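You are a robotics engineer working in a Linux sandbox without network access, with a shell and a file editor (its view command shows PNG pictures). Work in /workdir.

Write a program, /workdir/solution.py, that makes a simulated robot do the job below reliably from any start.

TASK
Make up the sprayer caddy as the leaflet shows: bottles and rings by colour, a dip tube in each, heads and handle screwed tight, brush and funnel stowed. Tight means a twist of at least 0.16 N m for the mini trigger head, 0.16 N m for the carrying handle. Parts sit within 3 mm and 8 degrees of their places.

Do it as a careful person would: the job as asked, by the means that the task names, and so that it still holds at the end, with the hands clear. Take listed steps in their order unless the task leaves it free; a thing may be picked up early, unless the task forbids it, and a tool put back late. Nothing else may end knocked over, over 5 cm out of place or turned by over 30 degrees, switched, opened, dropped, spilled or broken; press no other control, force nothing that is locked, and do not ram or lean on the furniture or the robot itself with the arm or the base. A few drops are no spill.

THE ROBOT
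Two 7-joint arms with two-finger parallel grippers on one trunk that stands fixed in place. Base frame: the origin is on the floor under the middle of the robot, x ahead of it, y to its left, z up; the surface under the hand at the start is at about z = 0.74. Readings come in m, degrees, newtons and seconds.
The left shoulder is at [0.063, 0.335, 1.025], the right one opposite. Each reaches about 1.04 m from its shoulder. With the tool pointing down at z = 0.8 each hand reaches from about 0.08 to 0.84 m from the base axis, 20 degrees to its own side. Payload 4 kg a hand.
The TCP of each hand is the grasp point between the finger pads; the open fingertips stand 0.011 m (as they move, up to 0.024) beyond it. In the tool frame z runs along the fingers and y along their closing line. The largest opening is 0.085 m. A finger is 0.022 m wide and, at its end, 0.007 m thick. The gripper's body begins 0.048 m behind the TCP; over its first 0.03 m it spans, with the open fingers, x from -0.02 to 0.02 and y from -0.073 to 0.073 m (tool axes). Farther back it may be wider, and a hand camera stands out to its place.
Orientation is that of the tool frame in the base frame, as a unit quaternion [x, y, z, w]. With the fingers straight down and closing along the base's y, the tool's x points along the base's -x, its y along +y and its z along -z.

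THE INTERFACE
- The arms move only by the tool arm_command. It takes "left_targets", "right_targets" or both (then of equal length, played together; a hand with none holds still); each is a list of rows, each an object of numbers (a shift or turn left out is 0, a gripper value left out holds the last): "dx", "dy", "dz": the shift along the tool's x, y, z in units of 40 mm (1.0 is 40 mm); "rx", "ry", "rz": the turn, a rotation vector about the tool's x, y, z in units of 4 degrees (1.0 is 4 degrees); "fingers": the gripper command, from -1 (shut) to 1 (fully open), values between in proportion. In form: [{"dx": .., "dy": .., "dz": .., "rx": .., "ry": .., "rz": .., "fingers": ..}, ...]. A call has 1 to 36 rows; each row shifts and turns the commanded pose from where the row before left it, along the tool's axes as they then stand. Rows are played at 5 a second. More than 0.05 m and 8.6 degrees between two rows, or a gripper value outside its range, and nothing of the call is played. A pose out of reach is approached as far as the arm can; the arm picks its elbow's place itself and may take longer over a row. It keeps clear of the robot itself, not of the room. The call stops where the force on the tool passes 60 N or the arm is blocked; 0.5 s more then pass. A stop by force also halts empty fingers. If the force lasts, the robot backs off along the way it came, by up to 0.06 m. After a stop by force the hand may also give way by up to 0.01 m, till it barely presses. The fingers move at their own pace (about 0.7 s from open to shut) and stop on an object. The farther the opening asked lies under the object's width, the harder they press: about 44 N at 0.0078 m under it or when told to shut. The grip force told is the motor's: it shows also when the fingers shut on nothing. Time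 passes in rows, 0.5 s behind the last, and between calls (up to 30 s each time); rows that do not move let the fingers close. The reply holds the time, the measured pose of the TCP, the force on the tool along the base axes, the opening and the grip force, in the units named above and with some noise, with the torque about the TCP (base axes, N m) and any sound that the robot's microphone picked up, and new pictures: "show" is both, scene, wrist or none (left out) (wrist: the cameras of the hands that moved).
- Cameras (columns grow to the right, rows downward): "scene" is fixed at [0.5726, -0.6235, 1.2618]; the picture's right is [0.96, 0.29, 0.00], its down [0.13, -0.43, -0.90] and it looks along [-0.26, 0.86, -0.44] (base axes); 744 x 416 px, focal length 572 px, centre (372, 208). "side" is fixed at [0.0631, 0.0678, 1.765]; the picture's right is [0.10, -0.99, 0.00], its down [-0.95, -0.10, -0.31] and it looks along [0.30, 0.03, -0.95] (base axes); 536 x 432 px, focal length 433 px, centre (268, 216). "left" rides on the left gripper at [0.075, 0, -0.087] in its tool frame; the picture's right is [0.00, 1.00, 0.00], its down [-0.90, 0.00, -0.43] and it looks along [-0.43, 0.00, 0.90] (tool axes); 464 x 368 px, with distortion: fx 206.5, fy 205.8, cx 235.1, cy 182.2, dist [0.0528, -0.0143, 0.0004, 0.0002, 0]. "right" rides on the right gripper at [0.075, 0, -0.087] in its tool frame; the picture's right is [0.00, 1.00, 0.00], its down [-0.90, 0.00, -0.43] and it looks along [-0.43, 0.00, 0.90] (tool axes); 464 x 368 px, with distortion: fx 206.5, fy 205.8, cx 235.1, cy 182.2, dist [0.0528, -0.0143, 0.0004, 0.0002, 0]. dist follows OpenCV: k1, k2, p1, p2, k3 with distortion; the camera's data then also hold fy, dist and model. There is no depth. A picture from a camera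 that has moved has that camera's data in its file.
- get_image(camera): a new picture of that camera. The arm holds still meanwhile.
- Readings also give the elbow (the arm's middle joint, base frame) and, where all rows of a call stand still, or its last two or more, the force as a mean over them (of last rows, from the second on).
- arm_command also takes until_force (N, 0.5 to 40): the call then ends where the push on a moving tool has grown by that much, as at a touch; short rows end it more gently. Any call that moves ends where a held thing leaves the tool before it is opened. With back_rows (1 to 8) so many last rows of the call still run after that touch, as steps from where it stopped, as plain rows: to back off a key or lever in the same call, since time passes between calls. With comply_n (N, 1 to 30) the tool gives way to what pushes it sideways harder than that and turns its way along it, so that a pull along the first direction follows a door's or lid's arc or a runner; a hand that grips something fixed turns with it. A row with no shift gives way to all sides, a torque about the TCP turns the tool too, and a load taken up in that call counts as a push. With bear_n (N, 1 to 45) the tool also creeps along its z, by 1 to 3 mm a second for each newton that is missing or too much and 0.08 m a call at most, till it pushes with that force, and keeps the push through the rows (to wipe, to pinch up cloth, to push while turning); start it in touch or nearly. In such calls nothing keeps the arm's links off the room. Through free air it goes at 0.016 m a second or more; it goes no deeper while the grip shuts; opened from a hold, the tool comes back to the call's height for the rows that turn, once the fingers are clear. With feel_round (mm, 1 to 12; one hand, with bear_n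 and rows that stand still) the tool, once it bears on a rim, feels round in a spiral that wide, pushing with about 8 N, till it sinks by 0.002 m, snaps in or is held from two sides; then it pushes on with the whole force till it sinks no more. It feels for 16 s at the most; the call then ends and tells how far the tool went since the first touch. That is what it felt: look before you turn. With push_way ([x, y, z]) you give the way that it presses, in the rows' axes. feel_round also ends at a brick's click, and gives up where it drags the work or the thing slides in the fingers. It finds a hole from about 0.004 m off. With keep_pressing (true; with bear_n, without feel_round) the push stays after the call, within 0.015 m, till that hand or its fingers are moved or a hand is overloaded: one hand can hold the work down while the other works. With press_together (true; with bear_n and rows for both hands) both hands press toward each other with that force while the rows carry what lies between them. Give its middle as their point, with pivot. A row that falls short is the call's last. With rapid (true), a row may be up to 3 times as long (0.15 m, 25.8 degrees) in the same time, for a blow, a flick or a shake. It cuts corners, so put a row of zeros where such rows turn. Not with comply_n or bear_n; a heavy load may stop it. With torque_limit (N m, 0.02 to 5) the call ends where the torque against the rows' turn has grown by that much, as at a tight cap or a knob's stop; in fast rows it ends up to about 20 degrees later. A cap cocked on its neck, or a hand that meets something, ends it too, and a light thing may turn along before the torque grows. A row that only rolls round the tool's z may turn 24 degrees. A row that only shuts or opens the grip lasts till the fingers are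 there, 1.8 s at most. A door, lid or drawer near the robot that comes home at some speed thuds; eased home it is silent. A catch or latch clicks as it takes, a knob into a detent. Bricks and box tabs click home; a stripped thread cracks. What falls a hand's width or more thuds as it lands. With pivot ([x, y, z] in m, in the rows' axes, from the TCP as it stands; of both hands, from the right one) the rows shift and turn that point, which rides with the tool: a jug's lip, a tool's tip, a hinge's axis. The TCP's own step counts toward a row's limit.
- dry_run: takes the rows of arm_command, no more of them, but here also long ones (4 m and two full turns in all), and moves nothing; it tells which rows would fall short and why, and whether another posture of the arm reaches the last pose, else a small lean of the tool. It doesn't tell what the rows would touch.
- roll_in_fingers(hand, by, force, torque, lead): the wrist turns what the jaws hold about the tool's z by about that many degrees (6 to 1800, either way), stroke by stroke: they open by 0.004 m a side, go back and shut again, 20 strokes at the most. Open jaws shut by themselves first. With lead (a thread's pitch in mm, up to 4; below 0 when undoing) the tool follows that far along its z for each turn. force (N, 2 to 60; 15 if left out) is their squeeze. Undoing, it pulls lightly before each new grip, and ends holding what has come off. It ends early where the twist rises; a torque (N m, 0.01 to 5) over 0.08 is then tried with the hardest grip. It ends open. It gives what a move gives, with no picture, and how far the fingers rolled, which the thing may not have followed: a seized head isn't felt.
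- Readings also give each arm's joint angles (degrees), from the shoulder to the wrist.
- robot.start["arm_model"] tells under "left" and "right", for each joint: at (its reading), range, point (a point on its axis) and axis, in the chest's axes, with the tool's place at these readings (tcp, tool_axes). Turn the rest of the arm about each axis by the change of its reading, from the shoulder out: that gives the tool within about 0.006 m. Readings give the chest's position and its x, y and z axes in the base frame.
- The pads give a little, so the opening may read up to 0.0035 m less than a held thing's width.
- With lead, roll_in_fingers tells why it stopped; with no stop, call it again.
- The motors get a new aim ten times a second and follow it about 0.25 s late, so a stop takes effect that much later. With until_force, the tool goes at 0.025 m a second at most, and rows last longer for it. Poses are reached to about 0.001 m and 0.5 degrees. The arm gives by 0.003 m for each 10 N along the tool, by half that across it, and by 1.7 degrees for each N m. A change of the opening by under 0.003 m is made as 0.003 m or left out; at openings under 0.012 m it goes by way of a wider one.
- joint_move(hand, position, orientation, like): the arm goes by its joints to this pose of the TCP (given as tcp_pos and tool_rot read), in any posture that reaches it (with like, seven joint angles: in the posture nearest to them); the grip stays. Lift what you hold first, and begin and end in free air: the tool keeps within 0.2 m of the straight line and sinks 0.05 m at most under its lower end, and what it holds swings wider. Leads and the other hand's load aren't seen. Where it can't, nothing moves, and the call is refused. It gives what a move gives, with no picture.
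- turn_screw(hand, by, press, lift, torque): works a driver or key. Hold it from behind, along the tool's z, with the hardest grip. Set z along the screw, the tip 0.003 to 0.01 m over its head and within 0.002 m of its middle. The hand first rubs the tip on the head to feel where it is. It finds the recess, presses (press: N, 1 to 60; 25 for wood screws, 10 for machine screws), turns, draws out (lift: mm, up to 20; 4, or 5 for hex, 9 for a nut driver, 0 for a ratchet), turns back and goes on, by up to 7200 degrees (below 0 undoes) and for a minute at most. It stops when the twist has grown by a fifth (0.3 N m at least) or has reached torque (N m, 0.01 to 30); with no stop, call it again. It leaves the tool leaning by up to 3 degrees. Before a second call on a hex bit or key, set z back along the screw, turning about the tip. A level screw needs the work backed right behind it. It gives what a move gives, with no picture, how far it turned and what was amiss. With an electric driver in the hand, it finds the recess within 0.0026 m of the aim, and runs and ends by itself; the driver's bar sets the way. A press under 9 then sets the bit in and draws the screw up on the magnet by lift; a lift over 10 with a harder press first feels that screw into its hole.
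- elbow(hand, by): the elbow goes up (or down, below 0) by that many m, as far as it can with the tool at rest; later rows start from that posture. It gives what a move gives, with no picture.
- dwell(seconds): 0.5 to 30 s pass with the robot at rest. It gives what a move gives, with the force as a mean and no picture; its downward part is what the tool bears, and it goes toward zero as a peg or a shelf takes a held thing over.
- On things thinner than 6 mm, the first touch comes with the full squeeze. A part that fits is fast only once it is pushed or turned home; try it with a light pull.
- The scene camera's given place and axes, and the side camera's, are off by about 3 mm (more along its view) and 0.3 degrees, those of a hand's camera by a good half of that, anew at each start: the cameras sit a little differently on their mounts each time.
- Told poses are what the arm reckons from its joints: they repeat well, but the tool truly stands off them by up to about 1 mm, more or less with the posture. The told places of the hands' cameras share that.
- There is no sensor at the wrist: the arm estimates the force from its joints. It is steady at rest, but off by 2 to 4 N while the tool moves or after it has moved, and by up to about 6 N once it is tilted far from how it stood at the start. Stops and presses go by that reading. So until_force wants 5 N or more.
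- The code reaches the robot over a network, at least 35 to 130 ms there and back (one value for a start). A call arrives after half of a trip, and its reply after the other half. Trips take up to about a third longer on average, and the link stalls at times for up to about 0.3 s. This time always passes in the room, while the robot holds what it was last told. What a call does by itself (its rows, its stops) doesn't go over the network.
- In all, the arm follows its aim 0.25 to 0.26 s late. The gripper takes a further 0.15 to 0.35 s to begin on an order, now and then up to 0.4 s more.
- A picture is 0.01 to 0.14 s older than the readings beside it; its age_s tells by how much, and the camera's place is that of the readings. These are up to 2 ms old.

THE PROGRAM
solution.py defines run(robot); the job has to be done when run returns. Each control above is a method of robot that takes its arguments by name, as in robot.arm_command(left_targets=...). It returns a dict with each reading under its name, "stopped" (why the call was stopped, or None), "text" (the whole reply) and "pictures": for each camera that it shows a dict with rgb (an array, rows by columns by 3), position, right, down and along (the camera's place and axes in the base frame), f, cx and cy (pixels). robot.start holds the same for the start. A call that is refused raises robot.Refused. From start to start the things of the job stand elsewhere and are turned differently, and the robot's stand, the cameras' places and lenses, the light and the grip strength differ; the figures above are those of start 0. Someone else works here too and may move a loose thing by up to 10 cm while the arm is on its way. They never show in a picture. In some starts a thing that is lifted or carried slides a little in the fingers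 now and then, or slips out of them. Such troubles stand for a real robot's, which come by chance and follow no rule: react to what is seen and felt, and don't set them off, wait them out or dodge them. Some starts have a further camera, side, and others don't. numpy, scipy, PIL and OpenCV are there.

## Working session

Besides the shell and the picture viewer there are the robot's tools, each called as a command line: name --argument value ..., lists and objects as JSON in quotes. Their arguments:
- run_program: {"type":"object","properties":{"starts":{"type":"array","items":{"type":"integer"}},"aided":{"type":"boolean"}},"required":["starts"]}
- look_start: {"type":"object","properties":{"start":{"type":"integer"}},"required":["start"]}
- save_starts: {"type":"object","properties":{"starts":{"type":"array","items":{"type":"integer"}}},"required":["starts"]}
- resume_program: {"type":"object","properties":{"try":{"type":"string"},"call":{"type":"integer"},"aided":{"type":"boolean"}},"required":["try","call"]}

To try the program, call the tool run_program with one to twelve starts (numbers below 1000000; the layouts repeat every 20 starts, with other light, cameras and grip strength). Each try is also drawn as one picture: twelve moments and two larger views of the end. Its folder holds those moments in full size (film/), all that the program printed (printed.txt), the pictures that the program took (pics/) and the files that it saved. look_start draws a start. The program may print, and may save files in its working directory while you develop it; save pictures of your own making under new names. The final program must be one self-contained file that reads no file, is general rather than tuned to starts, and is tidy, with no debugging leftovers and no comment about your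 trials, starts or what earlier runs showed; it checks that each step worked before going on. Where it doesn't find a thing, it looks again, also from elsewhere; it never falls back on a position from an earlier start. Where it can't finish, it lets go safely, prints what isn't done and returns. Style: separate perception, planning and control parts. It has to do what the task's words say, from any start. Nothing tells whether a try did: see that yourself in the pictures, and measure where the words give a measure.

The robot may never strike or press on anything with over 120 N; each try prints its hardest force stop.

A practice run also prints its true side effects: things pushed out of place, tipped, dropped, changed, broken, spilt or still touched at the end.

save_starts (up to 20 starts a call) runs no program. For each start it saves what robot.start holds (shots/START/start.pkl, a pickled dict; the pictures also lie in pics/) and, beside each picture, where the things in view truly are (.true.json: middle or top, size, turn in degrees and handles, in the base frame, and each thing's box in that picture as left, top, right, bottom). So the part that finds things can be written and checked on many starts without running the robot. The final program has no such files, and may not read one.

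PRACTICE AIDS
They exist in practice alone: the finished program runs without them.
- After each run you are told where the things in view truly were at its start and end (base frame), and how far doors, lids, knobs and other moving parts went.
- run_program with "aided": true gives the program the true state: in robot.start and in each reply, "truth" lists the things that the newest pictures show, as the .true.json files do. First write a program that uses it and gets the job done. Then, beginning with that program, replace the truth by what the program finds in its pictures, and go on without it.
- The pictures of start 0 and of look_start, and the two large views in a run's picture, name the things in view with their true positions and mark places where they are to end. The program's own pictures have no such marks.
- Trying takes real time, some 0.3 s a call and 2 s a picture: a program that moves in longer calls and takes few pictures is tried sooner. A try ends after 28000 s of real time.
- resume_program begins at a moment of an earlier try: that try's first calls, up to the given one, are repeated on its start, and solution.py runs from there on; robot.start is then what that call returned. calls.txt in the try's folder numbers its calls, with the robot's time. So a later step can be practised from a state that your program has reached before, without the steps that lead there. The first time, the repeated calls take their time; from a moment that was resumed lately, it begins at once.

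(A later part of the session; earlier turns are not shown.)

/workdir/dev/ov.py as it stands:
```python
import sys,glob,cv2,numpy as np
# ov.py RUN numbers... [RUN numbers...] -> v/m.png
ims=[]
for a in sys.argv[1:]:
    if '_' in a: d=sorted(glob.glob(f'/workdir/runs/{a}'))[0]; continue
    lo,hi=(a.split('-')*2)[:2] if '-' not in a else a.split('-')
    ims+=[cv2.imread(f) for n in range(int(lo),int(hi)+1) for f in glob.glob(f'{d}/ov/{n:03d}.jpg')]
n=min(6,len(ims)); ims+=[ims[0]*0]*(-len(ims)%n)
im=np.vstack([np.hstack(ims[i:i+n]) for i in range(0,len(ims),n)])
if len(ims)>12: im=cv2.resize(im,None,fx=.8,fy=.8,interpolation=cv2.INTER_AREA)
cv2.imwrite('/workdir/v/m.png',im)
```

```bash
cd /workdir; n=$(grep -n "FIT brush" runs/030_start37/log.txt | head -1 | cut -d: -f1); tail -n +$n runs/030_start37/log.txt | grep -v "^  \|^   " | cut -c1-230 | head -90; python3 dev/ov.py 030_start37 176-189
```

```text
1663s c990 u96 FIT brush right tilt 14 w15 at [0.6624 0.0984 0.8652] cost 0.27 open 0.029 rise 0.023
1665s c991 u96    . arm_c r 4  [ 0.5138 -0.1855  1.0175] F [0.1, -1.4, -0.2] Mz 0.01 w 0.0148 23.7 q [24 36 14 64 -7 96  4]
1673s c992 u96    . joint r 0  [0.642  0.0757 1.0173] F [-0.3, 0.5, -1.2] Mz 0.07 w 0.0148 24.2 q [  32   54    3   28  -12   88 -138]
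1674s c993 u96    . arm_c r 2  [0.6624 0.099  0.9782] F [-1.0, 0.2, 0.2] Mz 0.06 w 0.0148 23.7 q [  32   62    4   19  -12   89 -140]
1675s c994 u96    . arm_c r 2  [0.6624 0.0981 0.9778] F [-1.1, 1.0, -0.5] Mz 0.02 w 0.0148 23.8 q [  32   61    4   19  -12   89 -140]
1675s c995 u96  recheck caddy True m-0.10 s0.69 d[-0.7 -0.2  0. ] r[-0.  -0.   0.1]  v177 
1675s c995 u96  aim [0.6615 0.0982 0.746 ] d[0. 0. 0.] r[0. 0. 0.] ov179
1677s c996 u96    . arm_c r 2 {'until_force': 12.0} [0.6619 0.0985 0.9585] F [-1.3, 0.4, -1.4] Mz 0.11 w 0.0148 24.2 q [  32   60    4   25  -12   84 -139]
1680s c997 u96    . arm_c r 7 {'until_force': 12.0} [0.6617 0.0984 0.8895] F [-0.6, -0.5, -2.4] Mz 0.15 w 0.0148 23.4 q [  32   61    3   36  -13   72 -137]
1681s c998 u96    . arm_c r 2  [0.6621 0.0984 0.8905] F [-0.4, -0.4, -2.1] Mz 0.1 w 0.0148 23.8 q [  32   61    3   36  -13   72 -137]
1681s c999 u96  recheck caddy True m-0.12 s0.64 d[0.1 0.3 0. ] r[ 0.  0. -0.]  v178 
1681s c999 u97  load brush m-0.30 s0.68 d[-6.8 -0.6 -2.2] r[ 0.4 -7.1 -0.1] [ 19.7  -0.6 101.4]  v178 SLID px4.1 ov180
1681s c999 u97  aim [0.6617 0.0985 0.746 ] d[0. 0. 0.] r[0. 0. 0.] ov181
1684s c1000 u97    . arm_c r 1 {'until_force': 12.0} [0.6631 0.1038 0.8849] F [1.8, -1.0, -0.2] Mz 0.02 w 0.0148 24.4 q [  34   71    6   14  -11   89 -141]
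1684s c1001 u97    . arm_c r 2  [0.6632 0.1033 0.8846] F [1.9, -1.4, -0.5] Mz 0.04 w 0.0148 23.7 q [  34   71    6   14  -11   89 -141]
1684s c1002 u97  recheck caddy True m-0.12 s0.62 d[0.1 0.2 0. ] r[ 0.  -0.  -0.1]  v179 
1684s c1002 u98  load brush m-0.32 s0.64 d[-12.4   0.4  -9.9] r[ -0.7 -12.8  -0.4] [ 7.3 -0.2 91.5]  v179 SLID px8.8 ov182
1684s c1002 u98  aim [0.6618 0.0986 0.746 ] d[0. 0. 0.] r[0. 0. 0.] ov183
1686s c1003 u98    . arm_c r 2 {'until_force': 12.0} [0.6633 0.1044 0.8825] F [1.1, -1.3, -1.8] Mz -0.03 w 0.0148 24.3 q [  34   76    8    2  -12   97 -143] right hand out of reach, approached as far as the arm can: row 1 (row 1:
1686s c1003 u98     . off [-2.8 -8.6 11. ]
1688s c1004 u98    . arm_c r 2  [0.6633 0.1042 0.8824] F [1.1, -1.4, -1.7] Mz -0.03 w 0.0148 23.6 q [  34   76    8    2  -12   97 -143]
1688s c1005 u99  recheck caddy True m-0.07 s0.61 d[0.  0.1 0. ] r[-0. -0. -0.]  v180 
1688s c1005 u99  load brush m-0.31 s0.61 d[ 0.2 -0.  -0.8] r[ 0.1 -0.4  0.1] [ 7.5 -0.3 90.7]  v180  px0.3 ov184
1688s c1005 u99  aim [0.6618 0.0987 0.746 ] d[0. 0. 0.] r[0. 0. 0.] ov185
1690s c1006 u99    . arm_c r 2 {'until_force': 12.0} [0.6624 0.1036 0.8819] F [0.9, -0.9, -1.7] Mz -0.04 w 0.0148 24.2 q [  34   75    8    5  -12   96 -142] right hand out of reach, approached as far as the arm can: row 1 (row 1:
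1690s c1006 u99     . off [ -4.  -10.1  14.3]
1690s c1006 u99 REFUSED arm_command row 1 steps farther than a row can; nothing moved
1690s c1007 u99 Traceback (most recent call last):
Refused: row 1 steps farther than a row can; nothing moved

1690s c1007 u99 PRINT Trouble: row 1 steps farther than a row can; nothing moved.
1691s c1008 u99    . arm_c l 2  [0.5608 0.3455 1.4199] F [1.7, -0.8, 2.2] Mz -0.11 w 0.0851 0.0 q [ 3  0  7 57 -3 73  3]
1692s c1009 u99    . arm_c r 2  [0.6625 0.1035 0.8819] F [1.0, -1.0, -1.7] Mz -0.02 w 0.0148 23.7 q [  34   75    8    5  -12   96 -142]
1692s c1009 u104 PUTAWAY brush
1705s c1010 u111    . arm_c r 20 {'until_force': 7.0} [0.6625 0.1034 0.88  ] F [0.2, -0.8, -0.1] Mz 0.04 w 0.0148 24.3 q [  34   74    8    8  -12   94 -142] stopped in row 4 (right hand): the force on the tool changed by as much 
1705s c1010 u111     . off [ 0.  -0.1 57.9]
1706s c1011 u111    . arm_c r 1  [0.6625 0.1034 0.88  ] F [0.4, -1.0, -0.8] Mz 0.02 w 0.0344 0.1 q [  34   74    8    8  -12   94 -142]
1709s c1012 u111    . arm_c r 5 {'until_force': 12.0} [0.6591 0.0991 0.9152] F [-1.6, -0.8, -3.2] Mz -0.12 w 0.0344 0.0 q [  34   73   16    2  -19  100 -143] right hand out of reach, approached as far as the arm can: row 5 (row 5
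1709s c1012 u111     . off [-2.1  0.6 -9.5]
1717s c1013 u111    . joint r 0  [ 0.5603 -0.3447  1.4197] F [-1.4, 0.4, -2.9] Mz -0.06 w 0.0344 0.0 q [ 1  0  4 57 -2 73  3]
1718s c1014 u111    . arm_c l 1  [0.5608 0.3455 1.42  ] F [0.1, -0.5, 2.0] Mz -0.28 w 0.0851 0.1 q [ 3  0  7 57 -3 73  3]
1721s c1015 u111    . arm_c l 13  [0.5512 0.0358 0.9502] F [1.3, 0.5, 2.0] Mz 0.09 w 0.0851 0.1 q [ 27  40  -8  66   6  74 -34]
1721s c1015 u111     . off [ 1.2 -0.6  0.2]
1722s c1016 u111    . arm_c l 2  [0.5514 0.0362 0.9499] F [1.4, 0.7, 1.7] Mz 0.13 w 0.0851 0.0 q [ 27  40  -8  66   6  74 -34]
1724s c1018 u111    . arm_c l 3  [0.6507 0.0974 0.9498] F [0.8, 1.0, 1.4] Mz 0.24 w 0.0851 0.1 q [ 19  50  -7  47   5  83 -24]
1724s c1018 u111     . off [ 0.7  1.  -0.2]
1725s c1019 u111    . arm_c l 2  [0.6502 0.0968 0.9504] F [0.8, 1.0, 1.3] Mz 0.2 w 0.0851 0.2 q [ 19  50  -7  47   5  83 -24]
1726s c1021 u111    . arm_c l 3  [0.5494 0.1566 0.95  ] F [1.4, 1.4, 0.1] Mz -0.12 w 0.0851 0.2 q [ 15  33  -8  80   4  67 -23]
1727s c1022 u111    . arm_c l 2  [0.5499 0.1571 0.9503] F [1.7, 0.8, -0.4] Mz -0.12 w 0.0851 0.0 q [ 15  33  -8  79   4  68 -23]
1727s c1023 u111 search brush m0.04 s0.80 True [0.7324 0.0825 0.745 ] tilt 93  ov186
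1727s c1023 u111 HUNT brush None 0
1727s c1023 u113 TAKE brush left tilt 23 w12 at [0.739  0.0633 0.7685] cost 0.47 open 0.026 rise 0.016 0.0015
1732s c1024 u113    . arm_c l 1  [0.5499 0.1571 0.9504] F [1.7, 0.7, -0.4] Mz -0.13 w 0.026 0.1 q [ 15  33  -8  79   4  68 -23]
1737s c1025 u114    . joint l 0  [0.727  0.0958 0.9366] F [0.0, 0.0, 0.0] Mz -0.18 w 0.026 0.0 q [ 10  52  -1  50 -20  68  66]
1739s c1026 u114    . arm_c l 1  [0.7279 0.0958 0.8971] F [-0.2, 0.7, 1.3] Mz -0.05 w 0.026 0.0 q [ 10  54  -2  53 -21  63  68]
1740s c1027 u114    . arm_c l 2  [0.7279 0.096  0.8963] F [0.1, 0.5, 1.6] Mz -0.06 w 0.026 0.0 q [ 10  54  -2  53 -21  63  68]
1740s c1028 u114  recheck caddy True m-0.12 s0.80 d[-1.4  0.1  0. ] r[ 0.  -0.   0.2]  v184 
1740s c1028 u114  recheck brush True m0.04 s0.76 d[0. 0. 0.] r[0. 0. 0.]  v184 ov187
1745s c1029 u114    . arm_c l 9 {'until_force': 12.0} [0.7336 0.0801 0.8096] F [-1.6, -0.1, 0.5] Mz 0.08 w 0.026 0.0 q [ 11  61  -2  55 -22  54  71]
1746s c1030 u114    . arm_c l 2  [0.7337 0.08   0.81  ] F [-1.6, -0.1, 0.5] Mz 0.06 w 0.026 0.1 q [ 11  61  -2  55 -22  54  71]
1746s c1031 u114  recheck brush True m0.14 s0.79 d[-0.9 -0.  -5.5] r[3.  1.2 0.7]  v185 ov188
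1746s c1031 u114 PRINT Not where it was: brush.
1746s c1031 u121 TAKE brush left tilt 20 w12 at [0.7382 0.0623 0.7647] cost 0.82 open 0.026 rise 0.016 -0.001
1755s c1032 u121    . arm_c l 1  [0.7336 0.08   0.8099] F [-1.6, -0.1, 0.5] Mz 0.08 w 0.026 0.0 q [ 11  61  -2  55 -22  54  71]
1756s c1033 u121    . arm_c l 3  [0.7234 0.1005 0.8957] F [-1.6, -0.9, 1.2] Mz 0.13 w 0.026 0.0 q [ 11  54   0  52 -19  65  66]
1757s c1034 u121    . arm_c l 2  [0.7235 0.1004 0.8962] F [-1.5, -0.2, 1.1] Mz 0.15 w 0.026 0.1 q [ 11  54   0  52 -19  65  66]
1757s c1035 u122  recheck caddy True m-0.21 s0.79 d[0.  0.1 0. ] r[-0.  0.  0.]  v186 
1757s c1035 u122  recheck brush True m0.04 s0.84 d[0. 0. 0.] r[0. 0. 0.]  v186 ov189
1762s c1036 u122    . arm_c l 10 {'until_force': 12.0} [0.7332 0.0765 0.8067] F [-1.5, 2.0, 0.5] Mz 0.19 w 0.026 0.0 q [ 14  62   1  52 -21  57  67]
1763s c1037 u122    . arm_c l 2  [0.7334 0.0764 0.8069] F [-1.5, 1.9, 0.5] Mz 0.21 w 0.026 0.1 q [ 14  62   1  52 -21  57  67]
1763s c1038 u122  recheck caddy True m-0.16 s0.77 d[0.  0.1 0. ] r[-0.   0.  -0.2]  v187 
1763s c1038 u122  recheck brush True m0.13 s0.74 d[-0.3  0.4  0.5] r[-0.5  0.4  0. ]  v187 ov190
1764s c1039 u122    . arm_c l 1 {'until_force': 12.0} [0.7338 0.0774 0.8069] F [-1.1, 1.8, 0.4] Mz 0.15 w 0.026 0.0 q [ 14  62   1  52 -21  57  67]
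1766s c1040 u122    . arm_c l 9 {'until_force': 7.0} [0.7386 0.0624 0.7664] F [-0.9, 0.6, 2.2] Mz 0.23 w 0.026 0.7 q [ 14  66   0  50 -22  54  67]
1766s c1040 u122     . off [ 0.6 -0.4  1.4]
1768s c1041 u122    . arm_c l 1  [0.7396 0.0627 0.7668] F [0.0, 0.2, 3.2] Mz 0.08 w 0.012 23.2 q [ 14  66   0  50 -22  55  67]
1770s c1042 u122    . arm_c l 5 {'until_force': 12.0} [0.7379 0.0634 0.7995] F [-0.5, -1.6, -0.5] Mz 0.04 w 0.012 23.2 q [ 14  64   0  48 -21  59  66]
1770s c1042 u122     . off [-0.1  0.6 -1.5]
1771s c1043 u122    . arm_c l 2  [0.7378 0.0633 0.7991] F [-0.5, -1.5, -0.3] Mz 0.03 w 0.012 24.0 q [ 14  64   0  48 -21  59  66]
1771s c1044 u122  load brush m-0.03 s0.79 d[-2.5  0.3  6. ] r[ 0.3 -3.3 -1.3] [17.4  0.3 33.4]  v188 SLID px3.1 ov191
1771s c1044 u124 HANDOVER brush right [0.4459 0.0552 0.9475] 0.13
1775s c1045 u124    . arm_c l 4  [0.7377 0.0624 0.9018] F [1.1, -0.2, 0.1] Mz -0.08 w 0.012 23.5 q [ 14  58   1  41 -19  71  61]
1785s c1046 u124    . joint l 0  [0.4495 0.0593 0.9854] F [0.0, -0.2, -0.1] Mz 0.08 w 0.012 23.4 q [ 16  19   2 106 -42  54 -93]
1786s c1047 u124    . arm_c r 1  [ 0.5603 -0.3449  1.4197] F [0.2, -0.1, -1.2] Mz 0.1 w 0.0283 0.1 q [ 1  0  4 57 -2 73  3]
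1789s c1048 u124    . arm_c r 11  [ 0.4084 -0.044   1.089 ] F [-1.8, 1.1, -2.9] Mz -0.09 w 0.0283 0.1 q [  8   9 -12  99 -33  63   0]
1789s c1048 u124     . off [-1.4 -0.1  0.4]
1790s c1049 u124    . arm_c r 2  [ 0.409  -0.0445  1.0894] F [-1.8, 1.1, -2.9] Mz -0.06 w 0.0283 0.0 q [  7   9 -12  99 -33  63   0]
1792s c1051 u125    . arm_c r 2  [ 0.4699 -0.0247  1.0726] F [0.6, -0.8, -1.6] Mz 0.15 w 0.0283 0.0 q [  9  18 -12  90 -31  63  -1]
1793s c1052 u125    . arm_c r 2  [ 0.4699 -0.0252  1.0724] F [0.3, -0.9, -2.2] Mz 0.12 w 0.0283 0.0 q [  9  18 -12  90 -31  62  -1]
1793s c1053 u125  offered brush m-0.02 s0.71 d[ 1.7  0.3 -3.4] r[-1.9  1.8 -0. ] v190 ov192
```

View /workdir/v/m.png

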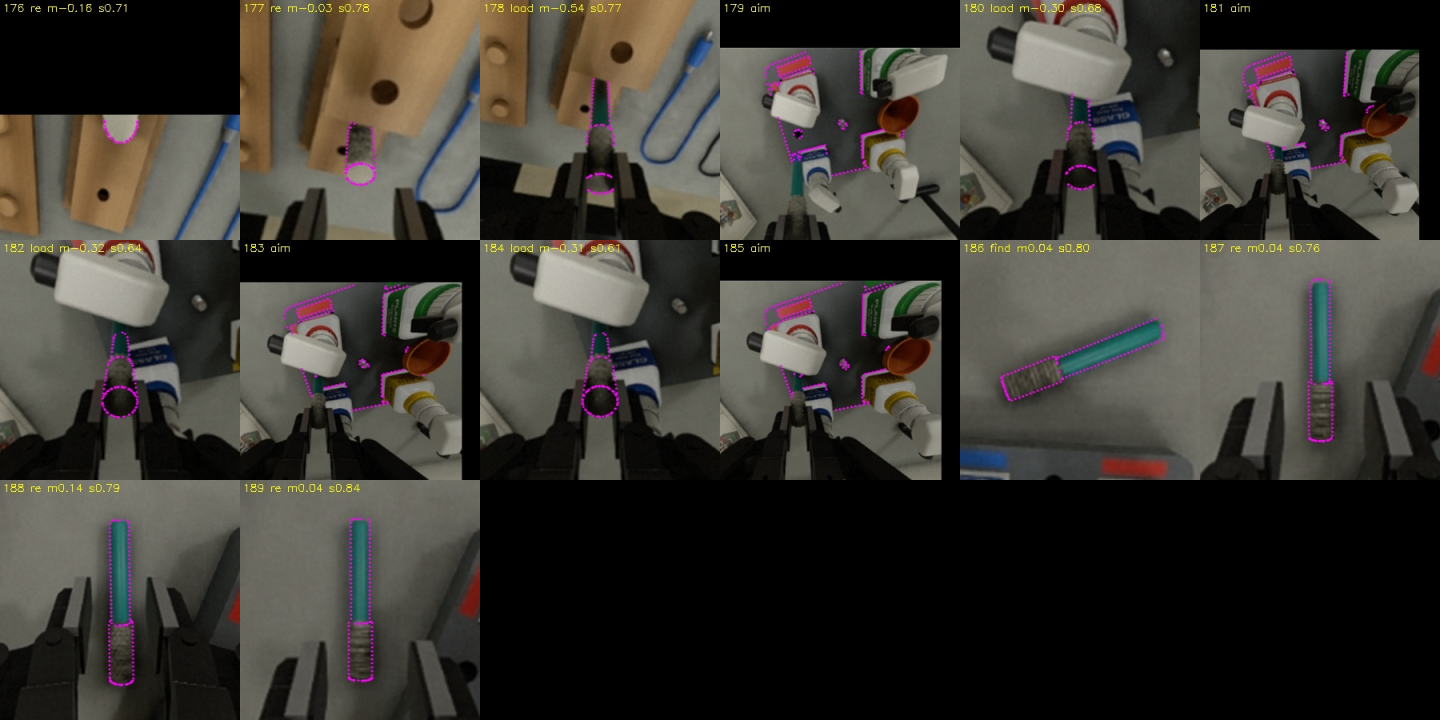

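```bash
cd /workdir && wc -l src/*.py && cat src/c3_scene.py
```

```text
   103 src/a_geometry.py
   180 src/b1_solids.py
   254 src/b2_parts.py
   285 src/c1_vision.py
   299 src/c2_find.py
   268 src/c3_scene.py
   103 src/d_arm.py
   205 src/e1_space.py
    91 src/e2_grasps.py
   298 src/e3_plan.py
   110 src/f1_body.py
   122 src/f2_moves.py
   371 src/f3_skills.py
   200 src/g_job.py
  2889 total
# ======================================================================================
# Perception: what is on the table, kept up to date
# ======================================================================================

FIXED = ("unseen", "neighbours", "leaflet")
PERCHES = dict(tube=10 * MM, brush=8 * MM, funnel=8 * MM, head=11 * MM)      # heights in the rack or on a peg
SURE = (0.7, 0.4, 0.25), (0.3, 0.8, 0.5)      # how well (mm, degrees) the pose in the hand of a part that stood is known
UNSURE = (1.2, 0.4, 1.0), (0.7, 3.0, 1.5)     # and that of one that lay, was handed over or has slid


@dataclass
class Bench:
    """The limits of the table top."""
    wall: float             # the y of the wall on the left
    edge: float = None      # the x of the near edge, if that has been seen

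    @property
    def bears_from(self):
        """The x from which on the table is sure to be there."""
        return self.edge or 0.33

    @property
    def corners(self):
        return [self.edge or 0.21, -0.32], [0.92, self.wall]


@dataclass
class Hold:
    """What is known of a part's pose in the hand from the way it was taken."""
    pose: np.ndarray
    spread: tuple
    tolerance: float = 3.0      # pixels by which the part may be off in the next picture without having slid
    taps: int = 0               # tries at the slot's mouth that have missed with this hold
    LEAST_SUPPORT = 0.42


def upright(T, height):
    return pose([*T[:2, 3], height], swing(T[:3, 2], Z) @ T[:3, :3])


def is_at(T, seat, tolerance):
    return gap(T, seat) < tolerance and angle_between(T[:3, 2], Z) < 7


def settle(thing):
    """Puts a thing back on what it rests on, so that errors of height and tilt do not add up from fit to fit."""
    floors = [TABLE + height for height in (0, PERCHES.get(thing.kind, 0)) if abs(thing.pose[2, 3] - TABLE - height) < 4 * MM]
    if floors and angle_between(thing.pose[:3, 2], Z) < 4 and thing.kind != "funnel":
        thing.pose = upright(thing.pose, floors[0])
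    else:
        thing.pose = shifted(thing.pose, max(0, TABLE - carry(thing.pose, thing.shape.corners)[:, 2].min()) * Z)
    return thing


class Scene:
    """The things that are known, and how far the caddy has been made up."""

    def __init__(self, bench):
        self.bench = bench
        self.things = [make("unseen", pose([0, 0, TABLE]))]
        self.last_seen = []     # things that are no longer where they were
        self.slots = [Slot(kind, pocket) for kind in FITS for pocket in (POCKETS if kind in ("bottle", *ON_BOTTLE) else [None])]

    def one(self, kind):
        return next((thing for thing in self.things if thing.kind == kind), None)

    def others(self, *things):
        return [thing for thing in self.things if thing not in things]

    def load(self, hand):
        return next((thing for thing in self.things if thing.hand == hand), None)

    @property
    def seated(self):
        return [slot.part for slot in self.slots if slot.part]

    @property
    def resting(self):
        return [thing for thing in self.things if not thing.hand]

    def loose(self, kind, colour=None):
        return [thing for thing in self.others(*self.seated) if (thing.kind, thing.colour) == (kind, colour)]

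    def slot(self, kind, pocket):
        return next(slot for slot in self.slots if (slot.kind, slot.pocket) == (kind, pocket))

    def stack(self, slot):
        """The parts in the slot's pocket."""
        return [other.part for other in self.slots if other.pocket == slot.pocket and other.part]

    def area(self, centre=(0.5, 0.1), reach=1.0):
        """The corners of the part of the table that lies round a point."""
        return np.clip(np.array(centre)[:2] + [[-reach], [reach]], *self.bench.corners)

    def tiles(self):
        """Nine areas that cover the table between them."""
        low, high = self.area()
        return [self.area(low + (high - low) * share, 0.16) for share in itertools.product((1 / 6, 1 / 2, 5 / 6), repeat=2)]

    def seat(self, slot):
        """The pose of a part that has just been set into the slot."""
        return self.one("caddy").pose @ pose([*slot.spot, slot.height])

    def reseat(self):
        """Lets the parts in the caddy follow it."""
        for slot in self.slots:
            if slot.part:
                slot.part.pose = self.seat(slot) @ pose(-slot.sunk * Z, turn(Z, slot.spin))

    def made_up(self, place):
        """The caddy together with what has been put in, as one thing."""
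        parts = [(slot.kind, slot.colour, (*slot.spot, slot.height - slot.sunk), slot.spin)
                 for slot in self.slots if slot.part]
        return Thing("caddy", made_up_shape(tuple(parts)), place)

    def put_in(self, slot, part, place, wound=0.0):
        slot.part, slot.wound, part.hand = part, wound, None
        slot.spin = heading((invert(self.seat(slot)) @ place)[:3, 0])
        if slot.kind == "bottle":
            slot.spin -= wrap(slot.spin, 90)
        self.reseat()

    def lose(self, thing):
        """Forgets a thing's place; the parts in the caddy go with it."""
        self.things = self.others(thing, *self.seated * (thing.kind == "caddy"))
        self.last_seen.append(thing)

    def vacate(self, slot):
        """Notes that the slot's part is not where it was put."""
        self.lose(slot.part)
        slot.part, slot.done = None, False

    def add(self, thing):
        """Takes in a thing that has been found. One that stands on a thread of its kind may have caught, so it stays there."""
        self.things.append(settle(make(thing.kind, thing.pose, thing.colour)))
        if thing.kind == "caddy":
            self.things += self.seated
            self.reseat()
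        elif thing.kind == "rack" and not self.one("neighbours"):
            self.things.append(make("neighbours", thing.pose))
        for slot in self.slots if self.one("caddy") else ():
            if slot.fit.thread and slot.kind == thing.kind and not slot.part and is_at(thing.pose, self.seat(slot), 7 * MM):
                self.put_in(slot, self.things[-1], thing.pose)

    def usual_places(self, kind):
        rack = self.one("rack")
        places = np.array([rack.pose @ pose(np.array(place) * MM) for place in RACK_PLACES.get(kind, []) if rack])
        return places[is_vacant(make(kind, np.eye(4)), places, self.things)] if len(places) else []

    def find(self, views, kind, colour=None, area=None, fallen=False):
        """Searches the views for one more thing of a kind, and adds it if the sighting that is returned is credible.

        A fallen thing may have come to rest on others, at any angle, or in one of its own slots.
        """
        thing = self.made_up(np.eye(4)) if kind == "caddy" else make(kind, np.eye(4), colour)
        guesses, floors = list(self.usual_places(kind)), [TABLE + 4 * MM * (kind == "head")]
        if fallen and self.one("caddy"):
            floors += [TABLE + height for height in (0.035, 0.06, 0.085, 0.11)]
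            guesses += [self.seat(slot) for slot in self.slots if (slot.kind, slot.colour, slot.part) == (kind, colour, None)]
        for place in self.usual_places(kind) if kind != "funnel" else ():
            sighting = examine(Evidence(views, self.things), thing.at(place), (3, 3, 0.7), 0.01)
            if sighting.credible:
                break
        else:
            sighting = search(views, self.things, thing, self.area() if area is None else area, floors, guesses, fallen)
        if sighting.credible:
            self.add(sighting.thing)
        return sighting

    def recheck(self, thing, views, near):
        """Tells whether a resting thing may still be there. Good views of it, or a clear shift, correct its pose."""
        if thing.kind == "caddy":
            self.reseat()
        evidence = Evidence(views, self.others(thing))
        trusted = near and (stands(thing) or len(views) > 1)
        sighting = examine(evidence, thing.at(thing.pose), *freedom(thing))
        in_sight = sighting.in_sight or sighting.edges > 100
        if in_sight and (sighting.support < 0.62 or (trusted and thing.kind == "head")):
            sighting = polish(evidence, sighting, *freedom(thing), tries=2 * (sighting.support < 0.62))
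        has_shifted = np.linalg.norm((sighting.thing.centre - thing.centre)[:2]) > 5 * MM
        if sighting.credible and (trusted or has_shifted):
            thing.pose = sighting.thing.pose
            settle(thing)
            self.reseat()
        return sighting.credible or not in_sight or (sighting.support > 0.44 and not has_shifted)

    def review(self, views, focus, reach=0.05):
        """Fits the things round a point anew and glances at the others; those that have gone are lost and returned."""
        gone = []
        for thing in self.others(*self.seated):
            if thing.hand or thing.kind in FIXED:
                continue
            near = thing.shape.distance(carry(invert(thing.pose), [focus]))[0] <= reach
            if not near:
                if len(views) > 1 or thing.kind in ("tube", "brush") or not views[0].covers(*views[0].project(thing.centre), 10):
                    continue
                match, seen = Evidence(views, self.others(thing)).match(thing, thing.pose[None])
                if seen[0] < 0.4 or match[0] > -0.25:
                    continue
            if not self.recheck(thing, views, near):
                gone.append(thing)
        for thing in gone:
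            self.lose(thing)
        return gone

    def measure_load(self, part, view, hold):
        """Fits a held part in its hand. It is near the pose in which it was taken, unless it has slid since."""
        evidence = Evidence([view], self.others(part))
        down = np.abs(view.tools[part.hand][2, :3]) * [1, 0, 1]
        pinch = (fingertip(view.openings[part.hand]) - 5 * MM) * Z

        def refit(T, shift=(2, 0.5, 2), tilt=(0.7, 3, 1), blurs=(2, 1.3, 0.9, 0.7)):
            return examine(evidence, part.at(T, part.hand), shift, tilt, pinch, blurs)

        best = examine(evidence, part.at(hold.pose, part.hand), *hold.spread, blurs=(2, 1.3, 0.9, 0.7))
        slid = refit(part.pose, np.hypot(0.5, 4 * down), (0.7, 10, 1), (3, 2, 1.3, 0.9, 0.7))
        if best.support < 0.6 or view.shift(part, (slid if slid.quality > best.quality + 0.04 else best).thing) > hold.tolerance:
            starts = np.array([shifted(turned(part.pose, Y, angle, pinch), 4.5 * MM * way)
                               for angle in range(-72, 73, 4) for way in (0 * X, X, -X, Z, -Z, 2.2 * down)])
            rough = [refit(T, blurs=(2.5, 1.2)) for T in starts[np.argsort(-evidence.match(part, starts)[0])[:70]]]
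            starts = [option.thing.pose for option in sorted(rough, key=lambda option: -option.weight)]
            slid = max([slid] + [refit(T) for T in distinct(part, starts, 2.5 * MM, 5)],
                       key=lambda option: option.weight - 0.06 * best.edges * ramp(view.shift(part, option.thing), 2.5, 5))
            shift = view.shift(part, slid.thing)
            if shift > hold.tolerance and slid.weight > best.weight + best.edges * np.interp(shift, [2.5, 5], [-0.02, 0.06]):
                best, hold.pose, hold.spread = slid, slid.thing.pose, UNSURE
        if best.support > Hold.LEAST_SUPPORT:
            part.pose, hold.tolerance = best.thing.pose, 1.6
        return best

    def measure_offered(self, part, views):
        """Fits a held part as the other hand's camera sees it, and returns that sighting."""
        evidence, spread = Evidence(views, self.others(part)), (3, min(6, np.degrees(0.004 / part.shape.radius)))
        sighting = examine(evidence, part.at(part.pose, part.hand), *spread, blurs=(4, 3, 2, 1.3, 0.9, 0.7))
        return polish(evidence, sighting, *spread, tries=2 + 5 * (sighting.support < 0.65))

    def aim(self, slot, views):
        """The slot's seat as the views show it. A bottle has play in its pocket, and so has the tube in the bottle."""
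        self.reseat()
        seat = self.seat(slot)
        if slot.kind in ON_BOTTLE:
            stack = self.stack(slot)
            unknowns = [Unknown(part, (1.0, 1.0, 0.7), (0.01, 0.01, 1.5)) for part in stack]
            fit_edges(unknowns, views, self.things, blurs=(2, 1.3, 0.9, 0.7))
            shares = [dict(bottle=1.0, ring=0.5, tube=2.0)[part.kind] for part in stack]
            seat[:2, 3] = np.average([part.pose[:2, 3] for part in stack], axis=0, weights=shares)
            self.reseat()
        return seat

    def has_risen(self, slot, view, rise):
        """Whether the view shows the ring under a slot so much higher than it should sit."""
        ring, evidence = self.slot("ring", slot.pocket).part, Evidence([view], self.others(*self.resting))
        low, high = (evidence.match(ring, shifted(ring.pose, height * Z)[None])[0][0] for height in (0, rise))
        return high > low

    def inspect(self, slot, views):
        """Tells whether the slot's part is seen where it belongs. Of a screwed part, it also measures the spin."""
        self.reseat()
        part, evidence = slot.part, Evidence(views, self.others(slot.part))
        spread = (1.5, 1.5, 2), (1.5, 1.5, 8 if slot.fit.thread else 2)
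        sighting = examine(evidence, part.at(part.pose), *spread)
        if slot.fit.thread and sighting.support < 0.55:
            sighting = max((examine(evidence, part.at(part.pose @ spin), *spread) for spin in spins(0)), key=lambda s: s.support)
        found = sighting.thing.pose
        if slot.fit.thread and sighting.credible:
            slot.spin = heading((invert(self.seat(slot)) @ found)[:3, 0])
            self.reseat()
        return sighting.support > 0.45 and is_at(found, part.pose, 4 * MM)
```

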